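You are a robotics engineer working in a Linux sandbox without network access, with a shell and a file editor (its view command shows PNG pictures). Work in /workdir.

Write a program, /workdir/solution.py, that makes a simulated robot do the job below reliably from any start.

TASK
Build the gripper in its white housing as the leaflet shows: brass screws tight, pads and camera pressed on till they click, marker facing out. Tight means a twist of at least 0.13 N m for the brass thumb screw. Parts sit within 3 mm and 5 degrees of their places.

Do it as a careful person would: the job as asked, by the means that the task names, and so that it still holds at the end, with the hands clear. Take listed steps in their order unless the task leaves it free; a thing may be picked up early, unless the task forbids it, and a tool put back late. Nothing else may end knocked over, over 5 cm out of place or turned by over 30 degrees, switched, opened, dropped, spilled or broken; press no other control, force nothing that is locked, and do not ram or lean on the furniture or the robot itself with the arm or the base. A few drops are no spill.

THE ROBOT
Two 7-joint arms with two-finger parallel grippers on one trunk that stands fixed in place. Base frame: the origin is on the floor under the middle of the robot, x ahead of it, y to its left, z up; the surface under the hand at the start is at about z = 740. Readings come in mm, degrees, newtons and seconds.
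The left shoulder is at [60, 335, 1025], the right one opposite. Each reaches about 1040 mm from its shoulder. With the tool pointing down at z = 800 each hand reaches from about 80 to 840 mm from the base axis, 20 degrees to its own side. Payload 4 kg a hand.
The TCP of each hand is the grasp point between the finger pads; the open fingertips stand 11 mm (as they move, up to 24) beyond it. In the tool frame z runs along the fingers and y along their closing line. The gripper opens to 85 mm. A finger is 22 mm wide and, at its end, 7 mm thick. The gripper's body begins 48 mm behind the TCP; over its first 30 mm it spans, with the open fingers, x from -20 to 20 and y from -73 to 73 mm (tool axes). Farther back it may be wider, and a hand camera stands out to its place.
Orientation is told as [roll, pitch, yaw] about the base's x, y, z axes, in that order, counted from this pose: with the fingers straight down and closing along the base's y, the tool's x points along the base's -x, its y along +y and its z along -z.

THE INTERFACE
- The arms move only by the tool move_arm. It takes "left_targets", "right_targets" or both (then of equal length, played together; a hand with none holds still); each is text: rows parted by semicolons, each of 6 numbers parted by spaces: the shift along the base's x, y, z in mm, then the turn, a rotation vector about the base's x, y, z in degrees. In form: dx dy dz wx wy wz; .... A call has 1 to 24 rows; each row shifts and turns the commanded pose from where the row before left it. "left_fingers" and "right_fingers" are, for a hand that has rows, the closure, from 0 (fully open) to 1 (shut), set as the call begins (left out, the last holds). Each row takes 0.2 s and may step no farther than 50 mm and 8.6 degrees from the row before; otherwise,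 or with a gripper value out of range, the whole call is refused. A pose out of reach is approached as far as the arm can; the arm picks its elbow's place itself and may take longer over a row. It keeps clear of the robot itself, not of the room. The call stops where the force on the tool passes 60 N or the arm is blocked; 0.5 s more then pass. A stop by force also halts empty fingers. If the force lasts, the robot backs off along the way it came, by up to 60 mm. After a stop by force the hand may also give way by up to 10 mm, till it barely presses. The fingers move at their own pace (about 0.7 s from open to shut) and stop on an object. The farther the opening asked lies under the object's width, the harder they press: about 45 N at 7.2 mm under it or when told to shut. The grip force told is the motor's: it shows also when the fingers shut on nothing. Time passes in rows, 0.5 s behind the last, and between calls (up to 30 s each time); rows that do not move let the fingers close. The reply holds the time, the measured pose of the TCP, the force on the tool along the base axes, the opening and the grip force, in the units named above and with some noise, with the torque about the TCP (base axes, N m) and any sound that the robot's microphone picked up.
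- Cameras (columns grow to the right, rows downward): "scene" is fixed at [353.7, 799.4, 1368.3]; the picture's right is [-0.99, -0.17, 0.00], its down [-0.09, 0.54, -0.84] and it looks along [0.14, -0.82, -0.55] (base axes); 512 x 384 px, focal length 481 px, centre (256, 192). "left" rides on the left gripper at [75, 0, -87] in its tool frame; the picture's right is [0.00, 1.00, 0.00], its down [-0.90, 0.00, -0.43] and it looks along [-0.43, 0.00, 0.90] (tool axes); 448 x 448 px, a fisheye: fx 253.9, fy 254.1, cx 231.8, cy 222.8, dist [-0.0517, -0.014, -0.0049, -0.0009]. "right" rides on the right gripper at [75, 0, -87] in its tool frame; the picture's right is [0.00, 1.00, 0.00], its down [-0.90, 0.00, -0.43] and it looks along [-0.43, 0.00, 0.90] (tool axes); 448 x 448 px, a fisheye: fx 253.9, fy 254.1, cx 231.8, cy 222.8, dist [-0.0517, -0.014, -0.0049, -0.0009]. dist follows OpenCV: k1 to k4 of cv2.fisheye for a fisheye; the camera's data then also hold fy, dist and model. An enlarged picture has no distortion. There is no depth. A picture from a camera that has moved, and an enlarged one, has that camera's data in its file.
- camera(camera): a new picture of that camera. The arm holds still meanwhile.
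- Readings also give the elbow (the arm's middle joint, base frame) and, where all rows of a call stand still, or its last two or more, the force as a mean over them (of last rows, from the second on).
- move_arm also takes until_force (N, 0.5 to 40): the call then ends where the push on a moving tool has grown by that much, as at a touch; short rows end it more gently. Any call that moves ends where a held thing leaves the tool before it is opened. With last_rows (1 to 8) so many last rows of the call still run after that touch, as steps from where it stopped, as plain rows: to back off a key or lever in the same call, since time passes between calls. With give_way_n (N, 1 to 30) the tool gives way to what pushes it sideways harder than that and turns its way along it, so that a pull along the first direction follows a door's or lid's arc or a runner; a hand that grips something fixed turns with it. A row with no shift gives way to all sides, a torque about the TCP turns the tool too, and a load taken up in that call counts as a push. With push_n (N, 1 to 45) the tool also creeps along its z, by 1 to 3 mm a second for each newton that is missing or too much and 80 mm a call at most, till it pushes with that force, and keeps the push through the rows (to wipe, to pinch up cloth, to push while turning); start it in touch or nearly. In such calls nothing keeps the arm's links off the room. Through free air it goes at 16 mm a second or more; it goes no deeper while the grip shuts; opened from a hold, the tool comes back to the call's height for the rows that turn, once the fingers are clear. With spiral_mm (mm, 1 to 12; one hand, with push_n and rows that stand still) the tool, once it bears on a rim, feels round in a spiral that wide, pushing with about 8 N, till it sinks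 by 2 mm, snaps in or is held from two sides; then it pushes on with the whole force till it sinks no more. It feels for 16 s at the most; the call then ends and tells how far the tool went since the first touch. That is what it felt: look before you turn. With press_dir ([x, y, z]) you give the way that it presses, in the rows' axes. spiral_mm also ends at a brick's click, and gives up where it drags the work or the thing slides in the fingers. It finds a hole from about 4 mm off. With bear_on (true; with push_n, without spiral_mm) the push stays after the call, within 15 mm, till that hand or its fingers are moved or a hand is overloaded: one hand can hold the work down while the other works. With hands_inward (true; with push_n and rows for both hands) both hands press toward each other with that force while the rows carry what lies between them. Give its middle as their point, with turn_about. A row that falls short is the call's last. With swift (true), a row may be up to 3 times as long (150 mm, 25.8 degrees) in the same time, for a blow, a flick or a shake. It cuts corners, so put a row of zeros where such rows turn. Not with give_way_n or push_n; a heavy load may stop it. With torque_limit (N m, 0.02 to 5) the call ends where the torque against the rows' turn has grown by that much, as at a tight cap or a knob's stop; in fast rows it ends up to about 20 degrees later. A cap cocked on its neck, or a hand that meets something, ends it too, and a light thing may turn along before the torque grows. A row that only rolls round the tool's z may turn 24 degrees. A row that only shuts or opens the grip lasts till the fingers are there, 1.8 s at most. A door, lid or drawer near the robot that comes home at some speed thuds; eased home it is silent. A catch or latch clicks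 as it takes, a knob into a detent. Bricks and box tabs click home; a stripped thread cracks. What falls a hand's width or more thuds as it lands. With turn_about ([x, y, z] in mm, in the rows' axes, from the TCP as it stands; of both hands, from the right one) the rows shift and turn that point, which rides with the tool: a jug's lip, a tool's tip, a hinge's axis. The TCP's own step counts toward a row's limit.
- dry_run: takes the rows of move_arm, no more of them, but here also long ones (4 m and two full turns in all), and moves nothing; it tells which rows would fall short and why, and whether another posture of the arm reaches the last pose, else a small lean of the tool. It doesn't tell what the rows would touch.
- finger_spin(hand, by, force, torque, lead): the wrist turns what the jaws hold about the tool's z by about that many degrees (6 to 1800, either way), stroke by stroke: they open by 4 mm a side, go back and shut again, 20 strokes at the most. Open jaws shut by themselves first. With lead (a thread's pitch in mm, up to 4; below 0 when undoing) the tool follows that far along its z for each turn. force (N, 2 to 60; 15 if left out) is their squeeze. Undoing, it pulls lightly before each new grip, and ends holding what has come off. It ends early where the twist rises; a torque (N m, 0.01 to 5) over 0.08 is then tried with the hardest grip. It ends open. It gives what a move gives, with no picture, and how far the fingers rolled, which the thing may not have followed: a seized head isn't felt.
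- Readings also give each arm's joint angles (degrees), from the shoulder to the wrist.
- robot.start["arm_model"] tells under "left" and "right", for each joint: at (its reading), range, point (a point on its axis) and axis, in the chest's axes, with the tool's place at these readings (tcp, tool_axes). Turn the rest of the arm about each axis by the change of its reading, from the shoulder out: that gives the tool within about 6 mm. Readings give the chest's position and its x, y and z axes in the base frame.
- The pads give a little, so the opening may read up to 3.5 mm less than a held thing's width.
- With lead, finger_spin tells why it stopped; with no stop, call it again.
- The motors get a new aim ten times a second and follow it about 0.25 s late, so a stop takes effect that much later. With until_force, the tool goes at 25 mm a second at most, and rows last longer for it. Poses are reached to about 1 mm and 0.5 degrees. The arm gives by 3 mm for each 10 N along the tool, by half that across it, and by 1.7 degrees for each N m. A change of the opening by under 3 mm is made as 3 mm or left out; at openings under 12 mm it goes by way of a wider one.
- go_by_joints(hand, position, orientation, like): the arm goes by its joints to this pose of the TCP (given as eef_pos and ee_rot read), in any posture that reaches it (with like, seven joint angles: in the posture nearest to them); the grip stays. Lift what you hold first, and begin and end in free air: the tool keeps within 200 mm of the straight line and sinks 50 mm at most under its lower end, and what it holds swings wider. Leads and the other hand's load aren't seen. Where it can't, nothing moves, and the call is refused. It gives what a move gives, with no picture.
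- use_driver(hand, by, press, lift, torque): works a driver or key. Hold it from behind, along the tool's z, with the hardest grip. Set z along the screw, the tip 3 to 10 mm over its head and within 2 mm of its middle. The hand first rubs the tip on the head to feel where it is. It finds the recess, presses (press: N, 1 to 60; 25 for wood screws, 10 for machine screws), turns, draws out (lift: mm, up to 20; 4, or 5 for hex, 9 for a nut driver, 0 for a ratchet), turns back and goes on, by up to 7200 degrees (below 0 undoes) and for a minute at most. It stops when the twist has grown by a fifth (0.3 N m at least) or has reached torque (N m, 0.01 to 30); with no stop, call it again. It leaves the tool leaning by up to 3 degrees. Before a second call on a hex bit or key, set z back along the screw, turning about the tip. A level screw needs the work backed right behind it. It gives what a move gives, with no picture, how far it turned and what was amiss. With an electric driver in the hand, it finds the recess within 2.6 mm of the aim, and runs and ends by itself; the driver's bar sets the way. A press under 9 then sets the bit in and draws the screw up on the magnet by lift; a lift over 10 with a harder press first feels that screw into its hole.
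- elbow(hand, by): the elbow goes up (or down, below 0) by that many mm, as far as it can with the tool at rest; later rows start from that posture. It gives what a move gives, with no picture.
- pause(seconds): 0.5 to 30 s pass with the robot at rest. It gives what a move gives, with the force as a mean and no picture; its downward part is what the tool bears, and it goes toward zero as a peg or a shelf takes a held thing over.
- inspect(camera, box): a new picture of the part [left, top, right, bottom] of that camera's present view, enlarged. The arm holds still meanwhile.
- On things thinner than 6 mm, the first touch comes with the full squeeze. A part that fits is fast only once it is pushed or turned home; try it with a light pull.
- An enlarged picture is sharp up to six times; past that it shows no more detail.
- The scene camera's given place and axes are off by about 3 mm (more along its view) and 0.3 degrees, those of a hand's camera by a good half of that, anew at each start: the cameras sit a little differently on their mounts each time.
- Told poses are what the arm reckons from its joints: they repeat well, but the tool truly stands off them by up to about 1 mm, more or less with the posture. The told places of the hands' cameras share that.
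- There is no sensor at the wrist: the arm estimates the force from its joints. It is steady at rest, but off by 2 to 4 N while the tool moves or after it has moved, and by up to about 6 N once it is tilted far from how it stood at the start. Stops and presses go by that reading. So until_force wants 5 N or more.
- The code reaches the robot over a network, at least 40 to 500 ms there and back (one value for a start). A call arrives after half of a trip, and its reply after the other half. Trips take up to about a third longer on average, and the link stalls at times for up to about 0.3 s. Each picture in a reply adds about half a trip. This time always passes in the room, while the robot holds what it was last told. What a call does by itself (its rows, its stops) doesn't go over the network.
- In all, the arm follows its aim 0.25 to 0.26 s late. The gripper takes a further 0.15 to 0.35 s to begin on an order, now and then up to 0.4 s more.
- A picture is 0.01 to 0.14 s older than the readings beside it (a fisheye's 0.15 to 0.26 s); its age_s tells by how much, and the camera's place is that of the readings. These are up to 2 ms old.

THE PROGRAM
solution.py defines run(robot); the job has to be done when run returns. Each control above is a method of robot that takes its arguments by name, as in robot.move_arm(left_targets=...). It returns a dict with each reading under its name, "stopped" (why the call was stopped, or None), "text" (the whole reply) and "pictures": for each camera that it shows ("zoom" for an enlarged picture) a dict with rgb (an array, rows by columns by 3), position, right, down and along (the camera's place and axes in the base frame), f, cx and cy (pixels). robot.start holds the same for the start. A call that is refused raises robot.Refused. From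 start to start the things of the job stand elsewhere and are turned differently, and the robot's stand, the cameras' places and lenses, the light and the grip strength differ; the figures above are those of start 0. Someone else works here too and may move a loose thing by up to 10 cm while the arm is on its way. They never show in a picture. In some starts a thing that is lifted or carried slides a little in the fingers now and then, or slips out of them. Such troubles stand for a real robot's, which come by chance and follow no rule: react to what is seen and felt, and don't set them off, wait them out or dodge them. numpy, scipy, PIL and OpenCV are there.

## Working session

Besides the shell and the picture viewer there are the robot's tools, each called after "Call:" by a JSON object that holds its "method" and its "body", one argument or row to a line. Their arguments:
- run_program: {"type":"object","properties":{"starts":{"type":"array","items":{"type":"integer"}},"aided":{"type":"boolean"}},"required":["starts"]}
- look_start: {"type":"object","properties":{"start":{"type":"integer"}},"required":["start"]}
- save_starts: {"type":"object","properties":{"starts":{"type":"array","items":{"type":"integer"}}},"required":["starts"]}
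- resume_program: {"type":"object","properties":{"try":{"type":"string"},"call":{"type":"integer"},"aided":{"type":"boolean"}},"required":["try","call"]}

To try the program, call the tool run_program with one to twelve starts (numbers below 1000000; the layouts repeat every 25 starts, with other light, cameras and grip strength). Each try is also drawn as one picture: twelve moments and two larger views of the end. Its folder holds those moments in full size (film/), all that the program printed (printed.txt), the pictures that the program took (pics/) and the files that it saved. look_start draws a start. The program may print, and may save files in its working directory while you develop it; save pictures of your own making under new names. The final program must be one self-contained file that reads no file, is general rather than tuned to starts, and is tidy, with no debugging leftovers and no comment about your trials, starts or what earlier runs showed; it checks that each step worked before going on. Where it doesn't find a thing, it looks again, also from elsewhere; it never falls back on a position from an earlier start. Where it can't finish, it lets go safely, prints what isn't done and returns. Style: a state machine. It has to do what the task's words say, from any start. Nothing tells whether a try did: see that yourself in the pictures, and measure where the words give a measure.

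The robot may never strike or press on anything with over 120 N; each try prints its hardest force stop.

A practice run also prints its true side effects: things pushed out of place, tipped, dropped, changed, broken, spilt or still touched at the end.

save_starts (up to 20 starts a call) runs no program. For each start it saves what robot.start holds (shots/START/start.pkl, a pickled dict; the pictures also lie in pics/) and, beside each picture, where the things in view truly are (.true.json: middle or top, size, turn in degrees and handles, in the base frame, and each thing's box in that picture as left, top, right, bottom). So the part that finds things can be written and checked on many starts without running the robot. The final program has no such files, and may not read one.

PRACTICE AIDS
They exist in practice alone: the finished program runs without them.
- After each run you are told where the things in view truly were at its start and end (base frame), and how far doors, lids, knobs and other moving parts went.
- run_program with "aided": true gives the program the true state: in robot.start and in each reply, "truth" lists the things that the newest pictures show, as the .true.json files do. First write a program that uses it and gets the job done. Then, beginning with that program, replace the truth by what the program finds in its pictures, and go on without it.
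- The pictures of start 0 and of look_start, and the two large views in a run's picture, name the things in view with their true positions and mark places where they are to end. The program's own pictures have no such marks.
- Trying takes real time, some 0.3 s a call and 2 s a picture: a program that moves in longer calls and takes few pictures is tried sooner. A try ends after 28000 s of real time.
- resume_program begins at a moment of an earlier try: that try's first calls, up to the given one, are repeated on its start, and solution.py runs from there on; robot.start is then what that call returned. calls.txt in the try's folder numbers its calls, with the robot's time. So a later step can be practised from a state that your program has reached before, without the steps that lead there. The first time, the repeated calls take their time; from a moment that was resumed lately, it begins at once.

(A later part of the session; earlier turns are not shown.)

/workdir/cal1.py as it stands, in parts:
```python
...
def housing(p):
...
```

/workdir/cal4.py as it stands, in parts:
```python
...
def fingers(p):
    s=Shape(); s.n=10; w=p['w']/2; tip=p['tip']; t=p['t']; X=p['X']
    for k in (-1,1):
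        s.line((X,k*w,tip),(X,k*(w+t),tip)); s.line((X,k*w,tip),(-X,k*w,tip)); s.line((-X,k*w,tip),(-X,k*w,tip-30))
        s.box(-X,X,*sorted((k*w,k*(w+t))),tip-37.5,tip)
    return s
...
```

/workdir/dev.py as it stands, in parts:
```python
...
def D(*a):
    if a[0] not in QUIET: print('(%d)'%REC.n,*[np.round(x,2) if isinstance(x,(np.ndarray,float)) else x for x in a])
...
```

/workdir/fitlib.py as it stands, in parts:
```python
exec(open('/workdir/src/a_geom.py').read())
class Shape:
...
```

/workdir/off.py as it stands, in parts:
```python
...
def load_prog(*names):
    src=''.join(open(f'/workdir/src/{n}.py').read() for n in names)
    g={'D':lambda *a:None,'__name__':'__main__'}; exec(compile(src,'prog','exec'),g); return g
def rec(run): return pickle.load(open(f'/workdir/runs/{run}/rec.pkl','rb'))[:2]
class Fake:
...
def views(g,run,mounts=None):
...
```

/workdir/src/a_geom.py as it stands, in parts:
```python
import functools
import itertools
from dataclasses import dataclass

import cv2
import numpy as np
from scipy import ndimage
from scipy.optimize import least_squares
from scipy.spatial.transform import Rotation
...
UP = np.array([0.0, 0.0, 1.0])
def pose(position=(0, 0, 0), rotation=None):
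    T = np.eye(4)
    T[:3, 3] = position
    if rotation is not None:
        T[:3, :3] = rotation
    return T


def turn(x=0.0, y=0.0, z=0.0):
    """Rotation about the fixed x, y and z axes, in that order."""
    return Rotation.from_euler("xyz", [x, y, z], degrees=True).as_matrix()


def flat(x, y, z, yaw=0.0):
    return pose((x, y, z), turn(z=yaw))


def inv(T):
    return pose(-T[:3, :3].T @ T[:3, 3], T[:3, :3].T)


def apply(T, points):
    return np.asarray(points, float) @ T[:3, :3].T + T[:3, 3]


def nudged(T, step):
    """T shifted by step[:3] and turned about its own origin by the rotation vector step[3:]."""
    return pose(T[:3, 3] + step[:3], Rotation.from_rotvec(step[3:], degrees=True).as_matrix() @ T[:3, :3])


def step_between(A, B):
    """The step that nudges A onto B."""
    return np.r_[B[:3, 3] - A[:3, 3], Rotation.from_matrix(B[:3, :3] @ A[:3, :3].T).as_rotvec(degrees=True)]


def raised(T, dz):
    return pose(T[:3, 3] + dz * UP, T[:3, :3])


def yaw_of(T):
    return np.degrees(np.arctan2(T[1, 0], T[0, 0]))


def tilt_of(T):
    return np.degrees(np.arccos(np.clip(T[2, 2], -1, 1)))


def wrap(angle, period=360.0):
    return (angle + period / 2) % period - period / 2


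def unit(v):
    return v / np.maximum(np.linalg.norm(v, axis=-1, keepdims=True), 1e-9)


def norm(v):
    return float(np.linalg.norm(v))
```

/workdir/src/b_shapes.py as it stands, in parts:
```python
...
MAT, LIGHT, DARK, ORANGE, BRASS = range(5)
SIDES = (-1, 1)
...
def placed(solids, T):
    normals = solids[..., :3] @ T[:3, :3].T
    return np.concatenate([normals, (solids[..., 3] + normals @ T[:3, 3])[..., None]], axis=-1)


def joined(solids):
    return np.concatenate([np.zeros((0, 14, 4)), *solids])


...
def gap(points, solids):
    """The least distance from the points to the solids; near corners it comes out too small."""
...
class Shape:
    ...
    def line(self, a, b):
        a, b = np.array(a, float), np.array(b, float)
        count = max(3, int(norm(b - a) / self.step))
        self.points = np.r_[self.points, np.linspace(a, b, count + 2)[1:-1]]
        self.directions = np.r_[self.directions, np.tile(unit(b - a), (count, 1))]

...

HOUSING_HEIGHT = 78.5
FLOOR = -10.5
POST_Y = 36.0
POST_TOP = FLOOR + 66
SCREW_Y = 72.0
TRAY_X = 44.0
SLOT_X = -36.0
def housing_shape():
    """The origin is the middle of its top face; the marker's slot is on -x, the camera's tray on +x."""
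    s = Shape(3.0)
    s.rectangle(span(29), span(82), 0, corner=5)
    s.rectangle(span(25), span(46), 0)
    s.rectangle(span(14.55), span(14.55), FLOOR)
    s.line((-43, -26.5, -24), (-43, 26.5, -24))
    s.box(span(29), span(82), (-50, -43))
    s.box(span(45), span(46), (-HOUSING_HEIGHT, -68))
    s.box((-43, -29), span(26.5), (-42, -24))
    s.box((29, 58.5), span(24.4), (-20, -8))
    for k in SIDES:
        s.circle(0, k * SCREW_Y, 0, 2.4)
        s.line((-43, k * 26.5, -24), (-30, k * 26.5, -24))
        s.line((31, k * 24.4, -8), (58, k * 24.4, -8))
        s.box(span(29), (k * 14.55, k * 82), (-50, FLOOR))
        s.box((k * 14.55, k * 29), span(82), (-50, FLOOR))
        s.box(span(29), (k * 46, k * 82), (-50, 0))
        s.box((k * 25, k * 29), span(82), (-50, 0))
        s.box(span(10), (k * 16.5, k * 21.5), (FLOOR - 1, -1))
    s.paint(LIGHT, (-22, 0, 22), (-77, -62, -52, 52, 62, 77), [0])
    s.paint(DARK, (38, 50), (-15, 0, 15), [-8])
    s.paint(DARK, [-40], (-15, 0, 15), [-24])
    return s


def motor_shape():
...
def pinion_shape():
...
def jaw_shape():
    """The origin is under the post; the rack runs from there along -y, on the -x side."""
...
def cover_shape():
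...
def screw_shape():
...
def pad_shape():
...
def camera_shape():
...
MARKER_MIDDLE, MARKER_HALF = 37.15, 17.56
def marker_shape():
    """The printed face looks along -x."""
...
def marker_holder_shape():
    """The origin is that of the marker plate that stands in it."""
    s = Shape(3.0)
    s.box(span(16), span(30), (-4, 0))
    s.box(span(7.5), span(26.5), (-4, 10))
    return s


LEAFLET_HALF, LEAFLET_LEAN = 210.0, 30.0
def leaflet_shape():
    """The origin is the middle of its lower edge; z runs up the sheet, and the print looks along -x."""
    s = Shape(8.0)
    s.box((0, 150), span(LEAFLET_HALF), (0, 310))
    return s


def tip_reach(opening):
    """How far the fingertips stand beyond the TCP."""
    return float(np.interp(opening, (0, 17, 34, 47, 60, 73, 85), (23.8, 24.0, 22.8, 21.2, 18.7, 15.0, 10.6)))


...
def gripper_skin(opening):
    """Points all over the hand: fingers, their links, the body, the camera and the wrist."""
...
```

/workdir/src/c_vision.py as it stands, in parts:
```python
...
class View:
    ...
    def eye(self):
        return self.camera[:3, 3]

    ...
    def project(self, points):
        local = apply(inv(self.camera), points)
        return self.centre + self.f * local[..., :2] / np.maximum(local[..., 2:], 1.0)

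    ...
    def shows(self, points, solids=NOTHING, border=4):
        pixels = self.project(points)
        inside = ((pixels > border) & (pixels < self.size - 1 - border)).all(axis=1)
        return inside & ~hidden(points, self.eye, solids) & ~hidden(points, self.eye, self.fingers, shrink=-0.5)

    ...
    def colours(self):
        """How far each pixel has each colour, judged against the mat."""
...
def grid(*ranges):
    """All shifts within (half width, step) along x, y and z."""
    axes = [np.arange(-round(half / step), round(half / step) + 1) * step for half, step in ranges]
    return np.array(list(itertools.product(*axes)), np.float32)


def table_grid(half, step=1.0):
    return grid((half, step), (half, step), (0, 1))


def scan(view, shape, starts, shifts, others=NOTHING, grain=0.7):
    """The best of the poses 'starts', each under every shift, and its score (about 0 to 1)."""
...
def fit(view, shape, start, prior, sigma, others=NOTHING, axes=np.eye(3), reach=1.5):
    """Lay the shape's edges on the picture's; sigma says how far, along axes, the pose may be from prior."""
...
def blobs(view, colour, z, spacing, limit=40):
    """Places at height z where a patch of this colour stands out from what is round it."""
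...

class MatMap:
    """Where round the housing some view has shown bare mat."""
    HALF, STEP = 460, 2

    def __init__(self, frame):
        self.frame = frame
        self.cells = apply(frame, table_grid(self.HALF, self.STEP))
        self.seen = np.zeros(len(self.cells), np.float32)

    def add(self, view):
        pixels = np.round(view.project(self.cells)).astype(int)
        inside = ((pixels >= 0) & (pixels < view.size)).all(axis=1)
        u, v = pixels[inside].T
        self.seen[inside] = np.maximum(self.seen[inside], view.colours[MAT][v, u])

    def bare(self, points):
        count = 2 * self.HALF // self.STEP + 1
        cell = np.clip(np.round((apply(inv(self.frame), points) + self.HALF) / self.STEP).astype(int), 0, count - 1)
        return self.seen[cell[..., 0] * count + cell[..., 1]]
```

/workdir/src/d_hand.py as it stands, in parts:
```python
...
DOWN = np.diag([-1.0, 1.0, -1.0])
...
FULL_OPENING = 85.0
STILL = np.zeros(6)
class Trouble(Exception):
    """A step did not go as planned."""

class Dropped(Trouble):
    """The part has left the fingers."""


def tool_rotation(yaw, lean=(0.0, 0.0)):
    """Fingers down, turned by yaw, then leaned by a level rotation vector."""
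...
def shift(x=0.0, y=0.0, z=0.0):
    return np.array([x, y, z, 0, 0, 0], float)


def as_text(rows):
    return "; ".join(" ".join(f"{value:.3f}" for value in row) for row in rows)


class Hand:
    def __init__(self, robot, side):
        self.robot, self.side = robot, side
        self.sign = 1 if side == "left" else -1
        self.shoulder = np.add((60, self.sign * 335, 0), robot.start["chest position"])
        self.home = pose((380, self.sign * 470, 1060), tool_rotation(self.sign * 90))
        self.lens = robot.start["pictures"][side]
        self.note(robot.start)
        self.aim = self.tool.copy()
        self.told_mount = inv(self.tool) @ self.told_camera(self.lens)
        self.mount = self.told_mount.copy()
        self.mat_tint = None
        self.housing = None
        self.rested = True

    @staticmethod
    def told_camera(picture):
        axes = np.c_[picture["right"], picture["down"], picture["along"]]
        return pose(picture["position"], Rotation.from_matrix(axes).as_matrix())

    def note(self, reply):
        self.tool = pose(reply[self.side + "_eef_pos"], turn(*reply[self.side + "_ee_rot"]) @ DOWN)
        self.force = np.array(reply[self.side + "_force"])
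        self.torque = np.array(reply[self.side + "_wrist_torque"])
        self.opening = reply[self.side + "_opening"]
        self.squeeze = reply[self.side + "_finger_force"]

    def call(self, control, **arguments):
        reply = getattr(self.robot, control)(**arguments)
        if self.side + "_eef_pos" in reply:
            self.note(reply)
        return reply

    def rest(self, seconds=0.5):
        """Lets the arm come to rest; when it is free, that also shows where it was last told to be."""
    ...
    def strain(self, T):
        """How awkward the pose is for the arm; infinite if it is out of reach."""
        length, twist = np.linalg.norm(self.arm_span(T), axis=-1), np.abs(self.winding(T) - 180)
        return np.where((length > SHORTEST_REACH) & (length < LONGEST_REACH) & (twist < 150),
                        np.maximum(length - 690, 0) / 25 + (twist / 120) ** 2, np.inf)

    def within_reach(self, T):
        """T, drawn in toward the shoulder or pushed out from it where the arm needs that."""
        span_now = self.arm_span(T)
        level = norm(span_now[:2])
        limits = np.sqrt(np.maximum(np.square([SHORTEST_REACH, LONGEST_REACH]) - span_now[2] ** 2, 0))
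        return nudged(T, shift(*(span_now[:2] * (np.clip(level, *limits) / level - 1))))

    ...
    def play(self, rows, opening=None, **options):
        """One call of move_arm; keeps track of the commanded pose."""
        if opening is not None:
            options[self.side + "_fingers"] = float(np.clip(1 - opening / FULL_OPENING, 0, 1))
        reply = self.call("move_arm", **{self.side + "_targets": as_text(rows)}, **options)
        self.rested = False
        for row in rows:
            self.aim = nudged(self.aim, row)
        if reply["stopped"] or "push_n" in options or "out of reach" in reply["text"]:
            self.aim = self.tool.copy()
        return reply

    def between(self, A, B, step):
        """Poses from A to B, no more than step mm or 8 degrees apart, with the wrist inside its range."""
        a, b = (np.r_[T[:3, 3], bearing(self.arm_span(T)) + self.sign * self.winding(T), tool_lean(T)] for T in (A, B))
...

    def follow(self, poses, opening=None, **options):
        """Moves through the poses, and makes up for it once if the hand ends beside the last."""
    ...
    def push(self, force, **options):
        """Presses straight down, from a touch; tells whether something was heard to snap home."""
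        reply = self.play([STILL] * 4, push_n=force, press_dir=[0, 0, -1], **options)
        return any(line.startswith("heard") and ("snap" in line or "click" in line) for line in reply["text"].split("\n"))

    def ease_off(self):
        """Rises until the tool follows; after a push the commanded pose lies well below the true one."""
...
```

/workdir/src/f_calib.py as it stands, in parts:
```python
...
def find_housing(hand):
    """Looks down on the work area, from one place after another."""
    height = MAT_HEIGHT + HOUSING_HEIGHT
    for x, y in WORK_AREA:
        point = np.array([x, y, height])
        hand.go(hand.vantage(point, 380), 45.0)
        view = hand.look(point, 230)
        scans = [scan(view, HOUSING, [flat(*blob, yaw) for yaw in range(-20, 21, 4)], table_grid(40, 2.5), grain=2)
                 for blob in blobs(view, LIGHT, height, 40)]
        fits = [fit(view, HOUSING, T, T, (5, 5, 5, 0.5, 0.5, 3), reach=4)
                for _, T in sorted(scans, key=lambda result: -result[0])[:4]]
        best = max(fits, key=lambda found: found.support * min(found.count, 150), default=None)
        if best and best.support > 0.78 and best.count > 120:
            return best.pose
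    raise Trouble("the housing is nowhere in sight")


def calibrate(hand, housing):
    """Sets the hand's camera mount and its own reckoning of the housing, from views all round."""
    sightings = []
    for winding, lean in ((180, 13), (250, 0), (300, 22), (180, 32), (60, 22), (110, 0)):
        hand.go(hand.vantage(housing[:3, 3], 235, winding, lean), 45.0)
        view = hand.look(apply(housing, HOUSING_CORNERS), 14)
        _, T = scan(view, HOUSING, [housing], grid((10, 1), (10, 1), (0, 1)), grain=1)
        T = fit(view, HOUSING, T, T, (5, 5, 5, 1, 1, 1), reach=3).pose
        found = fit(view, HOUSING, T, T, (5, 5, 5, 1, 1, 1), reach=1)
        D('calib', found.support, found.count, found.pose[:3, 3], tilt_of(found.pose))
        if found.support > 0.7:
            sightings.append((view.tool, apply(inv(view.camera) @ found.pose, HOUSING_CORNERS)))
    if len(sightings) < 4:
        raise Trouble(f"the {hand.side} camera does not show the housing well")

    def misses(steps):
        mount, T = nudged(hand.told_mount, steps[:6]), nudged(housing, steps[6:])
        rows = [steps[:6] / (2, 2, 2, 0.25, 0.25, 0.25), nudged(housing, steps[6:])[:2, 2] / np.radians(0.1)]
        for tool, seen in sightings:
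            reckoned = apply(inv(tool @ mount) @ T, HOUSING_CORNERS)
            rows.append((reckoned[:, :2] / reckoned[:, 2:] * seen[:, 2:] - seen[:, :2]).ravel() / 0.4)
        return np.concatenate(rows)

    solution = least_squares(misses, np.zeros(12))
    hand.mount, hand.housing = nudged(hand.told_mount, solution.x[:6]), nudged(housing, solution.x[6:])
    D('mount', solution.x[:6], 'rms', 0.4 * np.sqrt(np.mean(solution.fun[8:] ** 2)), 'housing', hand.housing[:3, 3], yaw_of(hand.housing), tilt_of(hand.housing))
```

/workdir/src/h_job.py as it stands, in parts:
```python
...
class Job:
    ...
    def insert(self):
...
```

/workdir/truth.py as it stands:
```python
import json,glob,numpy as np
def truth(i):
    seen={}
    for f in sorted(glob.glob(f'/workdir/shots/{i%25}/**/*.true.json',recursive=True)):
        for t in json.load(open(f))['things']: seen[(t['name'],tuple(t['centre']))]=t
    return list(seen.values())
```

```bash
cd /workdir && head -16 my/x_015.py; cut -c1-400 runs/015_start7/printed.txt | tail -13; cut -c1-250 runs/012_start7/printed.txt | tail -8;  cut -c1-300 runs/013_start7/printed.txt | tail -12; grep -h "finger_spin" -A3 runs/017_start7/calls.txt | tail -5 | cut -c1-300; python3 - <<'E'
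from off import *
s,log=rec('017_start7')
for n,k,r in log:
    if n=='finger_spin': print(k, r['text'].split('\n')[-2:])
E
```

```text
def insert(job):
    REC.base=313
    h=job.plan.hand; h.note(REC.start); h.aim=h.tool.copy()
    def tq(n=5,t=0.5):
        a=[]
        for i in range(n): h.rest(t); a.append(h.torque[2])
        return np.array(a)
    D('free',tq(6),tq(3,2.0))
    h.set_opening(0); D('shut',h.squeeze,h.opening,tq())
    for lim in (0.15,0.2,0.25,0.3,0.4,0.6,1.0):
        y=tool_yaw(h.tool)
        r=h.play([np.array([0,0,0,0,0,-1.0])]*16,torque_limit=lim); D('lim',lim,'turned',wrap(tool_yaw(h.tool)-y),tq(4),h.opening)
        h.set_opening(25); h.play([np.array([0,0,0,0,0,wrap(y-tool_yaw(h.tool))])]); h.set_opening(0)
    raise Stop()
Job.insert=insert
(322) free [0.09 0.08 0.08 0.08 0.07 0.08] [0.08 0.1  0.09]
(329) shut 29.9 18.1 [0.04 0.08 0.06 0.09 0.07]
(334) lim 0.15 turned -15.9 [0.2  0.19 0.17 0.16] 18.1
   [340] move_a {'torque_limit': 0.2} [615.9, -92.6, 857.1] [-0.6, -0.7, 0.4] 18.1 stopped in row 12 (right hand): the torque grew by the amount asked; the commanded pose is now the measured one
(344) lim 0.2 turned -9.7 [0.12 0.15 0.12 0.15] 18.1
   [350] move_a {'torque_limit': 0.25} [615.6, -92.4, 857.0] [-0.5, 0.2, 0.2] 18.1 stopped in row 4 (right hand): the torque grew by the amount asked; the commanded pose is now the measured one
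(354) lim 0.25 turned -2.8 [0.08 0.08 0.07 0.07] 18.1
(364) lim 0.3 turned -15.5 [0.14 0.07 0.12 0.11] 18.1
(374) lim 0.4 turned -15.6 [0.16 0.16 0.16 0.18] 18.1
(384) lim 0.6 turned -15.8 [0.31 0.34 0.3  0.31] 18.1
(394) lim 1.0 turned -15.5 [0.22 0.14 0.12 0.19] 18.1
STOP
real 85 s, cpu 0 s
lat2rot  0.19  0.24  1.07|0.31   0.19 -0.26 -0.03|0.22   0.59  0.04 -0.13|0.18  -1.01 -0.16 -0.13|0.43  down -0.31  0.14  0.27|0.43
lat2rot  0.33 -0.15  1.25|0.31   0.03 -0.05  0.05|0.56  -0.27 -0.25 -0.15|0.51   0.43  0.15  0.05|0.23  down  0.13  0.15 -0.15|0.23
lat2rot  0.72 -0.27  1.13|0.38  -0.78  0.23  0.03|0.26   0.62 -0.17 -0.27|0.38  -0.18 -0.27  0.13|0.35  down -0.08 -0.07 -0.17|0.35
lat3rot  0.57 -0.34  1.37|0.37  -0.23 -0.54 -0.43|0.30  -0.03  0.96  0.37|0.33   0.07 -0.74 -0.23|0.41  down  0.17 -0.04 -0.23|0.41
lat3rot  0.97 -0.25  1.02|0.32  -0.43 -0.25  0.12|0.27  -0.03  0.35 -0.08|0.09   0.27 -0.25 -0.18|0.30  down  0.37 -0.25 -0.18|0.30
lat3rot  0.91 -0.08  1.56|0.62  -0.29 -0.48 -0.94|0.48   0.21  0.12  0.06|0.22  -0.59  0.02  0.46|0.08  down -0.59 -0.38 -0.04|0.08
STOP
real 96 s, cpu 6 s
(224) lowered False [-0.6   0.04 -1.53  0.01  0.26  0.14] [-3.3 -2.2  4.2]
(224) yaw -123.9 147.65 [0.1  0.12 0.13]
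   [225] finger {'hand': 'right', 'by': 180, 'force': 15, 'torque': 0.2, 'lead': 0.8} [616.3, -92.2, 854.7] [1.0, 0.6, 2.9] 27.5 fingers rolled: 180.0 | strokes: 2
(225) spun [  -0.17   -0.23   -2.73    1.4    -0.85 -179.95] 56.0 27.5 [-0.09  0.13  0.07]
   [228] finger {'hand': 'right', 'by': 1080, 'force': 15, 'torque': 0.2, 'lead': 0.8} [615.8, -92.1, 856.0] [-0.4, -1.2, -0.6] 46.7 fingers rolled: 750.0 | strokes: 5
(228) spun [ -0.8   -0.31  -1.43  -1.     1.11 150.24] 26.2 46.7 [ 0.14  0.1  -0.08]
   [231] finger {'hand': 'right', 'by': 1080, 'force': 15, 'torque': 0.2, 'lead': 0.8} [615.7, -92.3, 855.4] [-0.6, 0.3, 1.8] 27.5 fingers rolled: 900.0 | strokes: 6
(231) spun [ -0.93  -0.16  -2.03  -0.76   0.42 150.24] 26.2 27.5 [-0.16  0.13 -0.01]
   [234] finger {'hand': 'right', 'by': 1080, 'force': 15, 'torque': 0.2, 'lead': 0.8} [615.9, -92.5, 855.9] [-1.0, -0.6, -0.9] 27.5 fingers rolled: 322.0 | strokes: 5 | stopped: the twist at the wrist rose to the torque asked for
(234) spun [  -1.02   -0.34   -1.53    0.4    -0.15 -152.46] 83.5 27.5 [-0.03 -0.06  0.16]
STOP
real 148 s, cpu 1 s
319 599.3 s move_arm
320 612.5 s finger_spin
321 614.4 s move_arm
322 615.8 s move_arm
323 617.0 s pause
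{'hand': 'right', 'by': 40, 'force': 60, 'torque': 0.5} ['fingers rolled: 40.0', 'strokes: 1']
{'hand': 'right', 'by': 40, 'force': 60, 'torque': 0.3} ['fingers rolled: 40.0', 'strokes: 1']
{'hand': 'right', 'by': 40, 'force': 60, 'torque': 0.2} ['fingers rolled: 40.0', 'strokes: 1']
{'hand': 'right', 'by': 40, 'force': 60, 'torque': 0.15} ['strokes: 2', 'stopped: the twist at the wrist rose to the torque asked for']
```

```bash
cd /workdir && cp -r src src_old1 && python3 - <<'E'
def sub(p,pairs):
    s=open(p).read()
    for a,b in pairs:
        assert s.count(a)==1,(p,a,s.count(a))
        s=s.replace(a,b)
    open(p,'w').write(s)
sub('src/b_shapes.py',[('HOUSING_HEIGHT = 78.5\n','TABLE = -78.5\n'),('(-HOUSING_HEIGHT, -68)','(TABLE, -68)')])
s=open('src/c_vision.py').read(); a=s.index('class MatMap')
s=s[:a]+'''class MatMap:
    """Where round the housing some view has shown bare mat."""
    HALF, STEP = 460, 2

    def __init__(self):
        self.seen = np.zeros((2 * self.HALF // self.STEP + 1,) * 2, np.float32)

    def add(self, view):
        pixels = np.round(view.project(table_grid(self.HALF, self.STEP) + TABLE * UP)).astype(int)
        inside = ((pixels >= 0) & (pixels < view.size)).all(axis=1)
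        u, v = pixels[inside].T
        self.seen.flat[inside] = np.maximum(self.seen.flat[inside], view.colours[MAT][v, u])

    def bare(self, points):
        cell = np.clip(np.round((points + self.HALF) / self.STEP).astype(int), 0, len(self.seen) - 1)
        return self.seen[cell[..., 0], cell[..., 1]]
'''
open('src/c_vision.py','w').write(s)
sub('src/d_hand.py',[
('''class Hand:
''','''class Hand:
    """Its poses are in the base frame at first, and in the housing's frame once that has been measured."""

'''),
('''        self.lens = robot.start["pictures"][side]
''','''        self.lens = robot.start["pictures"][side]
        self.frame = np.eye(4)
'''),
('''        self.housing = None
        self.rested = True

    @staticmethod
    def told_camera(picture):
        axes = np.c_[picture["right"], picture["down"], picture["along"]]
        return pose(picture["position"], Rotation.from_matrix(axes).as_matrix())

    def note(self, reply):
        self.tool = pose(reply[self.side + "_eef_pos"], turn(*reply[self.side + "_ee_rot"]) @ DOWN)
''','''        self.rested = True
        self.snapped = False

    def adopt(self, frame):
        self.frame = frame
        self.tool, self.aim, self.home = (inv(frame) @ T for T in (self.tool, self.aim, self.home))
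        self.shoulder = apply(inv(frame), self.shoulder)

    def told_camera(self, picture):
        axes = np.c_[picture["right"], picture["down"], picture["along"]]
        return inv(self.frame) @ pose(picture["position"], Rotation.from_matrix(axes).as_matrix())

    def note(self, reply):
        self.tool = inv(self.frame) @ pose(reply[self.side + "_eef_pos"], turn(*reply[self.side + "_ee_rot"]) @ DOWN)
'''),
('''            self.note(reply)
        return reply
''','''            self.note(reply)
        self.snapped |= bool(re.search("heard:.*(snap|click)", reply["text"]))
        return reply
'''),
('''        reply = self.call("move_arm", **{self.side + "_targets": as_text(rows)}, **options)
''','''        in_base = (np.reshape(rows, (-1, 3)) @ self.frame[:3, :3].T).reshape(-1, 6)
        reply = self.call("move_arm", **{self.side + "_targets": as_text(in_base)}, **options)
'''),
('''        """Presses straight down, from a touch; tells whether something was heard to snap home."""
        reply = self.play([STILL] * 4, push_n=force, press_dir=[0, 0, -1], **options)
        return any(line.startswith("heard") and ("snap" in line or "click" in line) for line in reply["text"].split("\\n"))
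''','''        """Presses straight down, from a touch."""
        self.play([STILL] * 4, push_n=force, press_dir=[0, 0, -1], **options)
'''),
('''class Dropped(Trouble):
    """The part has left the fingers."""


''',''),
])
sub('src/a_geom.py',[('import itertools\n','import itertools\nimport re\n'),('from scipy import ndimage\n','')])
sub('src/f_calib.py',[('MAT_HEIGHT + HOUSING_HEIGHT','MAT_HEIGHT - TABLE'),
('''    hand.mount, hand.housing = nudged(hand.told_mount, solution.x[:6]), nudged(housing, solution.x[6:])
''','''    hand.mount = nudged(hand.told_mount, solution.x[:6])
    hand.adopt(nudged(housing, solution.x[6:]))
'''),("hand.housing[:3, 3], yaw_of(hand.housing), tilt_of(hand.housing)","hand.frame[:3, 3], yaw_of(hand.frame), tilt_of(hand.frame)"),
("        D('calib', found.support, found.count, found.pose[:3, 3], tilt_of(found.pose))\n","")])
E
cat > src/e_world.py <<'E'


# ----------------------------------------------------------------------------------------------
# The parts of the kit, how they are gripped and where they go; all in the housing's frame.
# ----------------------------------------------------------------------------------------------

@dataclass(frozen=True, eq=False)
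class Kind:
    name: str
    shape: Shape
    period: float           # it looks the same after this turn about its z; 0 if it is round
    ways: tuple             # (yaw of the tool, width) for each way to grip it
    grip_z: float           # the middle of the grip
    tip_z: float            # the fingertips stay above this
    seats: tuple            # (x, y, z, yaw)
    mouth: float            # the height of its origin when it begins to go in
    slack: float            # this far above its seat it is past all that could catch it
    stand: float = 0.0      # how high above the mat it is laid out
    slides: tuple = (0, -4, 4, -7, 7)    # how far from its middle it may be gripped
    lean: float = 35.0      # how far the tool may lean about the closing line

    @property
    def height(self):
        return self.shape.skin[:, 2].max()

    @property
    def radius(self):
        return np.linalg.norm(self.shape.skin[:, :2], axis=1).max()

    def alike(self, T):
        """All poses that show the part as T does."""
        return [T @ flat(0, 0, 0, yaw) for yaw in np.arange(0, 360, self.period or 15)]


def all_round(width):
    return tuple((yaw, width) for yaw in range(0, 360, 15))


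def across_y(width):
    return (0, width), (180, width)


def across_x(width):
    return (90, width), (270, width)


MOTOR = Kind("motor", motor_shape(), 90, across_x(8) + across_y(8), 43, 34.5,
             ((0, 0, FLOOR - 32, 0),), mouth=FLOOR, slack=5, lean=28)
PINION = Kind("pinion", pinion_shape(), 30, all_round(16), 17, 12,
              ((0, 0, FLOOR, 0),), mouth=6.5, slack=2.5, lean=28)
JAW = Kind("jaw", jaw_shape(), 360, across_y(8), 54, 42,
           ((0, POST_Y, FLOOR, 0), (0, -POST_Y, FLOOR, 180)), mouth=0, slack=2.5)
COVER = Kind("cover", cover_shape(), 180, across_x(58), 3, 0.4,
             ((0, 0, 0, 0),), mouth=POST_TOP, slack=1.6, stand=12, slides=(0, -20, 20, -65, 65), lean=14)
SCREW = Kind("screw", screw_shape(), 0, all_round(18), 21, 14,
             ((0, SCREW_Y, -1, 0), (0, -SCREW_Y, -1, 0)), mouth=5, slack=3, lean=28)
PAD = Kind("pad", pad_shape(), 180, across_x(22.5) + across_y(14.5), 15, 7,
           ((0, POST_Y, 37.5, 0), (0, -POST_Y, 37.5, 0)), mouth=POST_TOP, slack=6, slides=(0, -5, 5, -10, 10))
CAMERA = Kind("camera", camera_shape(), 180, across_y(42), 19, 12,
              ((TRAY_X, 0, -12.5, 0),), mouth=-8, slack=3)
MARKER = Kind("marker plate", marker_shape(), 360, across_x(8), 55, 48,
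              ((SLOT_X, 0, -34.5, 0),), mouth=-24, slack=3, stand=4, lean=28)
ORDER = (MOTOR, PINION, JAW, JAW, COVER, SCREW, SCREW, PAD, PAD, CAMERA, MARKER)
LEAST_ROOM = 1.8
HOUSING, LEAFLET, MARKER_HOLDER = housing_shape(), leaflet_shape(), marker_holder_shape()
ORIGIN = np.eye(4)


@dataclass(eq=False)
class Part:
    kind: Kind
    pose: np.ndarray
    seated: bool = False
    fast: bool = False      # seated, tightened or pressed home where it needs that, and checked

    @property
    def solids(self):
        return placed(self.kind.shape.solids, self.pose)


@dataclass
class Plan:
    hand: Hand
    grip: np.ndarray        # the tool's pose in the part's frame
    width: float
    goal: np.ndarray        # where the part goes: a seat, or a place on the mat for a change of grip
    cost: float
    detour: float = 0.0     # how far to the side the hand comes down, to get under an overhang

    @property
    def open_to_take(self):
        return min(self.width + 11, FULL_OPENING)

    @property
    def open_to_leave(self):
        return self.width + 7


def on_table(T):
    return T[2, 3] < TABLE + 20


def clear_height(kind, goal):
    """The height of the part's origin at which it hovers over its goal."""
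    return goal[2, 3] + 22 if on_table(goal) else max(kind.mouth, 0) + 18


@functools.lru_cache(maxsize=None)
def grips(kind):
    """Every way of holding the part: the tool's poses in the part's frame, the widths and the costs."""
    found = []
    leans = [k * lean for lean in (3.5, 7, 10.5, 14, 21, 28, 35, 45) if lean <= kind.lean for k in SIDES]
    for (yaw, width), slide, lean in itertools.product(kind.ways, kind.slides, [0] + leans):
        rotation = turn(z=yaw) @ turn(y=lean) @ DOWN
        angle = np.radians(abs(lean))
        beyond = (kind.grip_z - kind.tip_z - 11 * np.sin(angle)) / np.cos(angle)
        middle = turn(z=yaw) @ (slide, 0, kind.grip_z)
        found.append((pose(middle + (beyond - tip_reach(width)) * rotation[:, 2], rotation), width,
                      abs(lean) / 7 + (lean / 14) ** 2 + 3 * abs(slide) / max(kind.slides)))
    return tuple(np.array(column) for column in zip(*found))


def way_out(take, detour, height):
    """Poses from the grip on a loose part, first aside between the fingers' planes and then up."""
    aside = nudged(take, shift(*(detour * unit(take[:2, 0])), 2))
    return ([aside] if detour else []) + [raised(aside, height)]


class World:
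    """What is known of the things on the table."""

    def __init__(self):
        self.parts, self.fixtures = [], {HOUSING: ORIGIN}
        self.mat = MatMap()

    def solids(self, *without):
        return joined([placed(shape.solids, T) for shape, T in self.fixtures.items() if shape not in without]
                      + [part.solids for part in self.parts if part not in without])

    def loose(self, kind):
        return [part for part in self.parts if part.kind is kind and not part.seated]

    def seated(self, kind):
        return [part for part in self.parts if part.kind is kind and part.seated]

    def missing(self):
        kinds = list(ORDER)
        for part in self.parts:
            kinds.remove(part.kind)
        return kinds

    def free_seats(self, kind):
        seats = [flat(*seat) for seat in kind.seats]
        seats = [T for T in seats if all(norm(T[:2, 3] - part.pose[:2, 3]) > 20 for part in self.seated(kind))]
        return [T for seat in seats for T in kind.alike(seat)]

    def room_to_take(self, part, plan, solids):
        """How clear the hand stays on its way to the part, and the detour that this needs."""
        take, skin = part.pose @ plan.grip, gripper_skin(round(plan.open_to_take))
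        if not on_table(part.pose):
            skin = gripper_skin(round(plan.open_to_leave))
            return min(gap(apply(raised(take, height), skin), solids) for height in (0, 20, 50)) + LEAST_ROOM, 0.0
        at_grip = gap(apply(take, skin), solids)
        if at_grip < LEAST_ROOM:
            return at_grip, 0.0
        load = apply(inv(plan.grip), part.kind.shape.skin)
        for detour in np.sign(take[:2, 0] @ take[:2, 3]) * np.array([0, 12, 24, 40]):
            way = [way_out(take, detour, height)[-1] for height in (0, 12, 25, 40, 60, 80)]
            way.append(way_out(take, detour / 2, 0)[-1])
            room = min(gap(apply(T, skin), solids) for T in way)
            if room > min(at_grip - 0.5, 6) and all(gap(apply(T, load), HOUSING.solids) > 2.5 for T in way[1:-1]):
                return min(room, at_grip), detour
        return 0.0, 0.0

    def clutter(self, take, opening):
        """The share of the fingertips that would come down low where no bare mat was seen."""
        points = apply(take, gripper_skin(round(opening)))
        low = points[points[:, 2] < TABLE + 17]
        return 1 - self.mat.bare(low).mean() if len(low) else 0.0

    def plan(self, part, hands, goals):
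        """The cheapest way to take the part to one of the goals without a change of grip, or None."""
        poses, widths, costs = grips(part.kind)
        take, above = part.pose @ poses, pose(UP) - ORIGIN
        leave = np.array(goals)[:, None] @ poses
        lifts = np.array([clear_height(part.kind, T) - T[2, 3] + 7 for T in goals])[:, None, None, None]
        totals = np.array([costs + np.maximum(hand.strain(take), hand.strain(take + 45 * above))
                           + np.maximum(hand.strain(leave), hand.strain(leave + lifts * above)) for hand in hands])
        solids = self.solids(part)
        best, rooms = None, {}
        for h, s, g in zip(*np.unravel_index(np.argsort(totals, axis=None), totals.shape)):
            if totals[h, s, g] >= (best.cost if best else np.inf):
                break
            plan = Plan(hands[h], poses[g], widths[g], goals[s], totals[h, s, g])
            if g not in rooms:
                rooms[g] = *self.room_to_take(part, plan, solids), self.clutter(take[g], plan.open_to_take)
            room, plan.detour, clutter = rooms[g]
            plan.cost += max(10 - room, 0) ** 2 / 10 + abs(plan.detour) / 10 + 3 * clutter
            if room >= LEAST_ROOM and (not best or plan.cost < best.cost):
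                skin = apply(leave[s, g], gripper_skin(round(plan.open_to_leave)))
                room = min(gap(skin + height * UP, solids) for height in (0, 20, 50))
                plan.cost += max(3 - room, 0)
                if room > 0.2 and (not best or plan.cost < best.cost):
                    best = plan
        return best

    def free_spots(self, part):
        """Places on the bare mat with room all round the part, those between the robot and the housing first."""
        spots = grid((100, 25), (250, 25), (0, 1)) + (-140, 0, TABLE)
        round_it = table_grid(part.kind.radius + 20, 4)
        round_it = round_it[np.linalg.norm(round_it, axis=1) < part.kind.radius + 20]
        solids = self.solids(part)
        spots = [spot for spot in spots if self.mat.bare(spot + round_it).mean() > 0.97
                 and min(gap(spot + round_it + height * UP, solids) for height in (5, 45)) > 15]
        return sorted(spots, key=lambda spot: norm(spot[:2] - (-140, 0)))

    def plan_relay(self, part, hands):
        """A way to set the part down where another grip, or the other hand, can take it to its seat."""
        others = World()
        others.parts, others.fixtures, others.mat = [p for p in self.parts if p is not part], self.fixtures, self.mat
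        seats, best = self.free_seats(part.kind), None
        for k, spot in enumerate(self.free_spots(part)):
            for yaw in np.arange(0, 360, 30):
                first = self.plan(part, hands, [flat(*spot, yaw)])
                second = first and others.plan(Part(part.kind, first.goal), hands, seats)
                if second:
                    first.cost += second.cost
                    best = first if not best or first.cost < best.cost else best
            if best and (best.cost < 6 or k > 8):
                break
        return best

    def route(self, hand, goal, held=None, in_hand=None, opening=None):
        """Poses to the goal: up, across at the least height that is clear, and down."""
        solids = self.solids(held)
        skin = gripper_skin(round(max(hand.opening, opening or 0)))
        if held:
            skin = np.r_[skin, apply(in_hand, held.kind.shape.skin)]
        step = 25.0 if held else 45.0
        start = hand.aim
        straight = hand.between(start, goal, 8.0)
        if len(straight) < 12 and all(gap(apply(T, skin), solids) > 9 for T in [start] + straight):
            return hand.between(start, goal, step)
        for rise in range(0, 260, 15):
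            height = max(start[2, 3], goal[2, 3]) + rise
            up, over = (hand.within_reach(raised(T, height - T[2, 3])) for T in (start, goal))
            across = [apply(T, skin) for T in [up] + hand.between(up, over, 12.0)]
            if all(points[:, 2].min() > TABLE + 25 and gap(points, solids) > 11 for points in across):
                poses = []
                for A, B in ((start, up), (up, over), (over, goal)):
                    if norm(step_between(A, B)) > 0.01:
                        poses += hand.between(A, B, step) + [B, B]
                return poses[:-2] or [goal]
        raise Trouble("there is no clear way to the goal")

    def travel(self, hand, goal, held=None, in_hand=None, opening=None):
        hand.follow(self.route(hand, goal, held, in_hand, opening), opening)
E
cat > src/g_search.py <<'E'


# ----------------------------------------------------------------------------------------------
# Searching pictures of the table for the leaflet and the loose parts.
# ----------------------------------------------------------------------------------------------

ON_TABLE = (3, 3, 0.15, 0.05, 0.05, 5)
KIT_AREA = np.array([(-400, -400), (260, 400)])
GOOD_MERIT = 0.68
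# The colour of the patch that gives a part away, where on the part it is, and how long.
CLUES = {MOTOR: (LIGHT, (0, 0, 32), 28), PINION: (BRASS, (0, 0, 14), 24), JAW: (LIGHT, (-19, -27, 10), 62),
         COVER: (DARK, (0, 0, 5), 150), SCREW: (BRASS, (0, 0, 24), 18), PAD: (ORANGE, (0, 0, 16), 22),
         CAMERA: (DARK, (0, 0, 18), 42), MARKER: (LIGHT, (0, 0, 50), 56)}


def find_leaflet(mat):
    """Its lower edge is where a stretch of the right width hides the mat from every view."""
    along = np.linspace(-LEAFLET_HALF + 6, LEAFLET_HALF - 6, 18)
    inside = [(5, y, 0) for y in along] + [(x, y, 0) for x in (12, 22, 32) for y in along[[0, -1]]]
    outside = [(-5, y, 0) for y in along] + [(x, y * 1.06, 0) for x in (6, 14, 22) for y in along[[0, -1]]]
    shifts = grid((90, 2), (200, 4), (0, 1)) + (180, 0, TABLE)
    best = 0.0, None
    for yaw in range(-16, 17):
        bare, hid = (mat.bare(shifts[:, None] + points @ turn(z=yaw).T).mean(axis=1) for points in (outside, inside))
        k = (bare - hid).argmax()
        if bare[k] - hid[k] > best[0]:
            best = bare[k] - hid[k], pose(shifts[k], turn(y=LEAFLET_LEAN, z=yaw))
    D('leaflet', best[0], best[1][:3, 3], yaw_of(best[1]))
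    return best[1] if best[0] > 0.6 else None


def hunches(view, kind, solids):
    """Poses on the table at which the kind of part may stand in this view."""
    colour, spot, length = CLUES[kind]
    turns = np.arange(0, kind.period or 1, min(300 / length, kind.period / 5) or 1)
    for blob in blobs(view, colour, TABLE + kind.stand + spot[2], min(length, 30 + length / 5)):
        if (KIT_AREA[0] < blob[:2]).all() and (blob[:2] < KIT_AREA[1]).all() and view.shows(blob[None], solids)[0]:
            starts = [flat(*(blob - turn(z=yaw) @ spot), yaw) for yaw in turns]
            score, T = scan(view, kind.shape, starts, table_grid(0.45 * length, 1 + length / 100), solids, grain=1.0)
            if score > 0.6:
                yield T


def merit(view, kind, T, solids):
    """How well the view bears out the part at about T, and the pose that it fits there."""
    found = fit(view, kind.shape, T, T, ON_TABLE, solids, reach=2.0)
    score, _ = scan(view, kind.shape, [found.pose], table_grid(0), solids)
    return (score + found.support) / 2, found.pose


def verdict(views, kind, T, solids):
    """The same over all the views that show the place; None if none does."""
    merits = [merit(view, kind, T, solids) for view in views if view.shows(apply(T, kind.shape.skin), solids).mean() > 0.7]
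    if merits:
        best, T = max(merits, key=lambda pair: pair[0])
        return (best + np.median([worth for worth, _ in merits])) / 2, T


def find_parts(world, views):
    """Adds the missing parts that the views show; the plainer shapes come later and take what is left."""
    for kind in dict.fromkeys(world.missing()):
        solids, tried, candidates = world.solids(), [], []
        for view in views:
            for T in hunches(view, kind, solids):
                if all(norm(step_between(A, B) / (3, 3, 3, 7, 7, 7)) > 1 for A in kind.alike(T) for B in tried):
                    tried.append(T)
                    candidates.append(verdict(views, kind, merit(view, kind, T, solids)[1], solids))
        for worth, T in sorted(filter(None, candidates), key=lambda pair: -pair[0]):
            clear = gap(apply(T, kind.shape.skin), world.solids(MARKER_HOLDER)) > -1
            D('cand', kind.name, worth, T[:2, 3], yaw_of(T), clear, kind in world.missing())
            if worth > GOOD_MERIT and clear and kind in world.missing():
                world.parts.append(Part(kind, T))
                if kind is MARKER:
                    world.fixtures[MARKER_HOLDER] = T


def print_is_on_front(view, T, solids):
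    """Whether the marker plate at T has its print on its -x face, judged by the face that the view shows."""
    face = np.sign(apply(inv(T), view.eye)[0])
    points = apply(T, grid((0, 1), (15, 1.5), (15, 1.5)) + (4.2 * face, 0, MARKER_MIDDLE))
    points = points[view.shows(points, solids)]
    if len(points) < 100:
        raise Trouble("the marker plate's face is not in sight")
    u, v = np.round(view.project(points)).astype(int).T
    dark, light = np.percentile(view.smooth[v, u].mean(axis=1), (15, 90))
    D('print', face, dark, light)
    return (dark < 0.6 * light) == (face < 0)
E
cat > src/t_truth.py <<'E'


def truth_parts(frame, n=None):
    import os, sys; sys.path.insert(0, '/workdir')
    from truth import truth
    n = int(os.environ.get('START') or os.getcwd().split('start')[-1].split('_')[0]) if n is None else n
    names = {'gripper motor': MOTOR, 'brass pinion': PINION, 'toothed jaw': JAW, 'gripper cover': COVER, 'marker plate': MARKER,
             'finger pad': PAD, 'brass thumb screw': SCREW, 'wrist camera': CAMERA}
    out = []
    for t in truth(n):
        k = names.get(t['name'])
        if not k: continue
        c, yaw = np.array(t['centre']), t['yaw']
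        if k is JAW: c = c + turn(z=yaw) @ (27, -8.5, 0); yaw -= 90
        elif k in (COVER, CAMERA, MARKER, PAD): yaw += 90
        T = inv(frame) @ flat(c[0], c[1], 740, yaw)
        out.append(Part(k, flat(T[0, 3], T[1, 3], TABLE + k.stand, yaw_of(T))))
    return out
E
cat > t3.py <<'E'
from off import *
import cv2,time
from truth import truth
g=load_prog('a_geom','b_shapes','c_vision','d_hand','e_world','f_calib','g_search','t_truth'); globals().update({k:v for k,v in g.items() if k[0]!='_'})
np.set_printoptions(precision=2,suppress=True,linewidth=170)
for s in map(int,sys.argv[1:]):
    t0=time.time(); L=[]; g['D']=lambda *a:L.append(a)
    vs=views(g,'010_start%d'%s)[1:]
    c=[t['centre'] for t in truth(s) if t['name']=='cover screw holder'][0]; H=flat(c[0]+30,c[1]+180,818.5)
    for v in vs: v.tool=inv(H)@v.tool; v.camera=inv(H)@v.camera; v.fingers=placed(v.fingers,inv(H))
    P=truth_parts(H,s); w=World()
    for v in vs: w.mat.add(v)
    w.fixtures[LEAFLET]=find_leaflet(w.mat); t1=time.time()
    find_parts(w,vs)
    def ok(kind,xy,yaw): return any(p.kind is kind and norm(p.pose[:2,3]-xy)<6 and (kind.period in(0,30) or abs(wrap(yaw_of(p.pose)-yaw,kind.period))<8) for p in P)
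    K={k.name:k for k in ORDER}
    print(s,'leaflet %.2f'%L[0][1],'found',len(w.parts),'right',sum(ok(p.kind,p.pose[:2,3],yaw_of(p.pose)) for p in w.parts),'%.0f+%.0f s'%(t1-t0,time.time()-t1),end=' ')
    o=[]
    for k in K.values():
        C=[a for a in L[1:] if a[1]==k.name]
        good=[a for a in C if ok(k,a[3],a[4])]; bad=[a for a in C if not ok(k,a[3],a[4]) and a[5]]
        gv=[max([a[2] for a in good if norm(a[3]-p.pose[:2,3])<6],default=0) for p in P if p.kind is k]
        o.append('%s %.2f/%.2f'%(k.name[:3],min(gv),bad[0][2] if bad else 0))
    print(' '.join(o),flush=True)
    start,_=rec('010_start%d'%s); hands=[Hand(Fake(start),h) for h in('left','right')]
    for h in hands: h.adopt(H)
    out=[]; t0=time.time()
    for k in ORDER:
        part=w.loose(k)[0]; seats=w.free_seats(k); p=w.plan(part,hands,seats); r=''
        if not p:
            p=w.plan_relay(part,hands); r='RELAY%s%s'%(p.hand.side[0],p.goal[:2,3]); part.pose=p.goal; p=w.plan(part,hands,seats)
        out.append('%s %s%s%d%s(%.0f)'%(k.name[:3],r,p.hand.side[0].upper(),round(180-tilt_of(p.grip)),'d%d'%p.detour if p.detour else '',p.cost)); part.pose=p.goal; part.seated=True
    print('   ',' '.join(out),'%.0fs'%(time.time()-t0),flush=True)
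E
(python3 t3.py 0 1 2 3 4 5 > my/a.txt 2>&1 &  python3 t3.py 6 7 8 9 10 > my/b.txt 2>&1; wait); cat my/a.txt my/b.txt
```

```text
0 leaflet 1.00 found 11 right 11 5+77 s mot 0.82/0.52 pin 0.75/0.00 jaw 0.91/0.56 cov 0.95/0.54 scr 0.79/0.53 pad 0.88/0.00 cam 0.93/0.54 mar 0.83/0.70
    mot R7(3) pin L0(0) jaw L0(0) jaw L4(1) cov R0(1) scr L14d-12(11) scr L14d-12(11) pad R10(7) pad L0(0) cam L4(1) mar R0(0) 8s
1 leaflet 1.00 found 11 right 11 3+80 s mot 0.97/0.53 pin 0.85/0.00 jaw 0.92/0.55 cov 0.83/0.00 scr 0.87/0.49 pad 0.95/0.00 cam 0.91/0.50 mar 0.91/0.71
    mot L0(1) pin L0(0) jaw L0(0) jaw R0(0) cov R0(1) scr L0(0) scr R7(2) pad L0(0) pad L0(0) cam L0(1) mar R0(0) 1s
2 leaflet 1.00 found 11 right 11 3+85 s mot 0.84/0.50 pin 0.77/0.00 jaw 0.92/0.49 cov 0.95/0.00 scr 0.92/0.54 pad 0.96/0.00 cam 0.97/0.50 mar 0.83/0.67
    mot L0(1) pin L0(0) jaw R4(1) jaw L0(1) cov R0(1) scr L4(1) scr R0(0) pad R0(0) pad R0(0) cam R0(1) mar R0(0) 1s
3 leaflet 1.00 found 11 right 11 3+83 s mot 0.93/0.50 pin 0.86/0.00 jaw 0.93/0.57 cov 0.95/0.00 scr 0.95/0.48 pad 0.93/0.00 cam 0.99/0.56 mar 0.90/0.66
    mot L4(2) pin L7(2) jaw L7(3) jaw L10d-12(5) cov R0(1) scr L0(0) scr R0(0) pad R0(2) pad L0(1) cam L4(1) mar R0(0) 2s
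4 leaflet 1.00 found 11 right 11 3+92 s mot 0.80/0.47 pin 0.88/0.00 jaw 0.90/0.51 cov 0.88/0.00 scr 0.85/0.52 pad 0.91/0.00 cam 0.97/0.52 mar 0.90/0.66
    mot R0(1) pin R0(0) jaw R10(4) jaw L10(4) cov R0(1) scr R0(0) scr R7(2) pad R0(0) pad R4(2) cam RELAYl[-115.   25.]R4(1) mar R0(1) 2s
5 leaflet 1.00 found 11 right 11 2+72 s mot 0.95/0.49 pin 0.85/0.00 jaw 0.89/0.51 cov 0.97/0.10 scr 0.96/0.50 pad 0.95/0.00 cam 0.96/0.55 mar 0.92/0.68
    mot L7(2) pin L0(0) jaw L0(0) jaw L0(0) cov R7(3) scr L7(1) scr L0(0) pad L0(0) pad L0(0) cam L4(1) mar L0(0) 1s
6 leaflet 1.00 found 11 right 11 5+78 s mot 0.92/0.48 pin 0.86/0.00 jaw 0.97/0.60 cov 0.89/0.00 scr 0.95/0.49 pad 0.98/0.00 cam 0.99/0.57 mar 0.98/0.69
    mot R0(1) pin R0(0) jaw R0(0) jaw RELAYl[-215.  -50.]L0(0) cov R0(1) scr R4(1) scr R10(3) pad R0(0) pad L21d-12(13) cam L0(0) mar L0(0) 3s
7 leaflet 1.00 found 11 right 11 4+80 s mot 0.91/0.51 pin 0.89/0.00 jaw 0.97/0.59 cov 0.96/0.00 scr 0.87/0.53 pad 0.85/0.00 cam 1.01/0.54 mar 0.93/0.84
    mot L0(1) pin R4(1) jaw L0(1) jaw R0(2) cov R0(1) scr R0(0) scr R0(0) pad L0(2) pad R0(0) cam L4(1) mar L10(3) 2s
8 leaflet 1.00 found 11 right 11 4+76 s mot 0.93/0.52 pin 0.87/0.00 jaw 0.95/0.51 cov 0.97/0.00 scr 0.97/0.54 pad 0.97/0.00 cam 0.95/0.55 mar 0.97/0.70
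    mot R0(1) pin L0(0) jaw L0(0) jaw L10(3) cov R0(1) scr L0(0) scr R0(0) pad R4(9) pad L0(0) cam L0(0) mar R0(0) 2s
9 leaflet 0.96 found 11 right 11 4+81 s mot 0.88/0.51 pin 0.90/0.00 jaw 0.93/0.56 cov 0.79/0.00 scr 0.93/0.54 pad 0.88/0.00 cam 0.92/0.55 mar 0.95/0.69
    mot L0(1) pin L4(2) jaw L4(1) jaw L0(0) cov R0(1) scr R0(0) scr L0(0) pad L0(1) pad R0(0) cam R7(4) mar L0(0) 2s
10 leaflet 1.00 found 11 right 11 5+91 s mot 0.92/0.51 pin 0.81/0.00 jaw 0.91/0.48 cov 0.84/0.41 scr 0.91/0.51 pad 0.94/0.00 cam 0.95/0.58 mar 0.99/0.69
    mot L7(2) pin L0(0) jaw R0(0) jaw R0(0) cov R0(1) scr R0(0) scr L0(0) pad L4(1) pad R0(0) cam L0(2) mar R0(0) 1s
```

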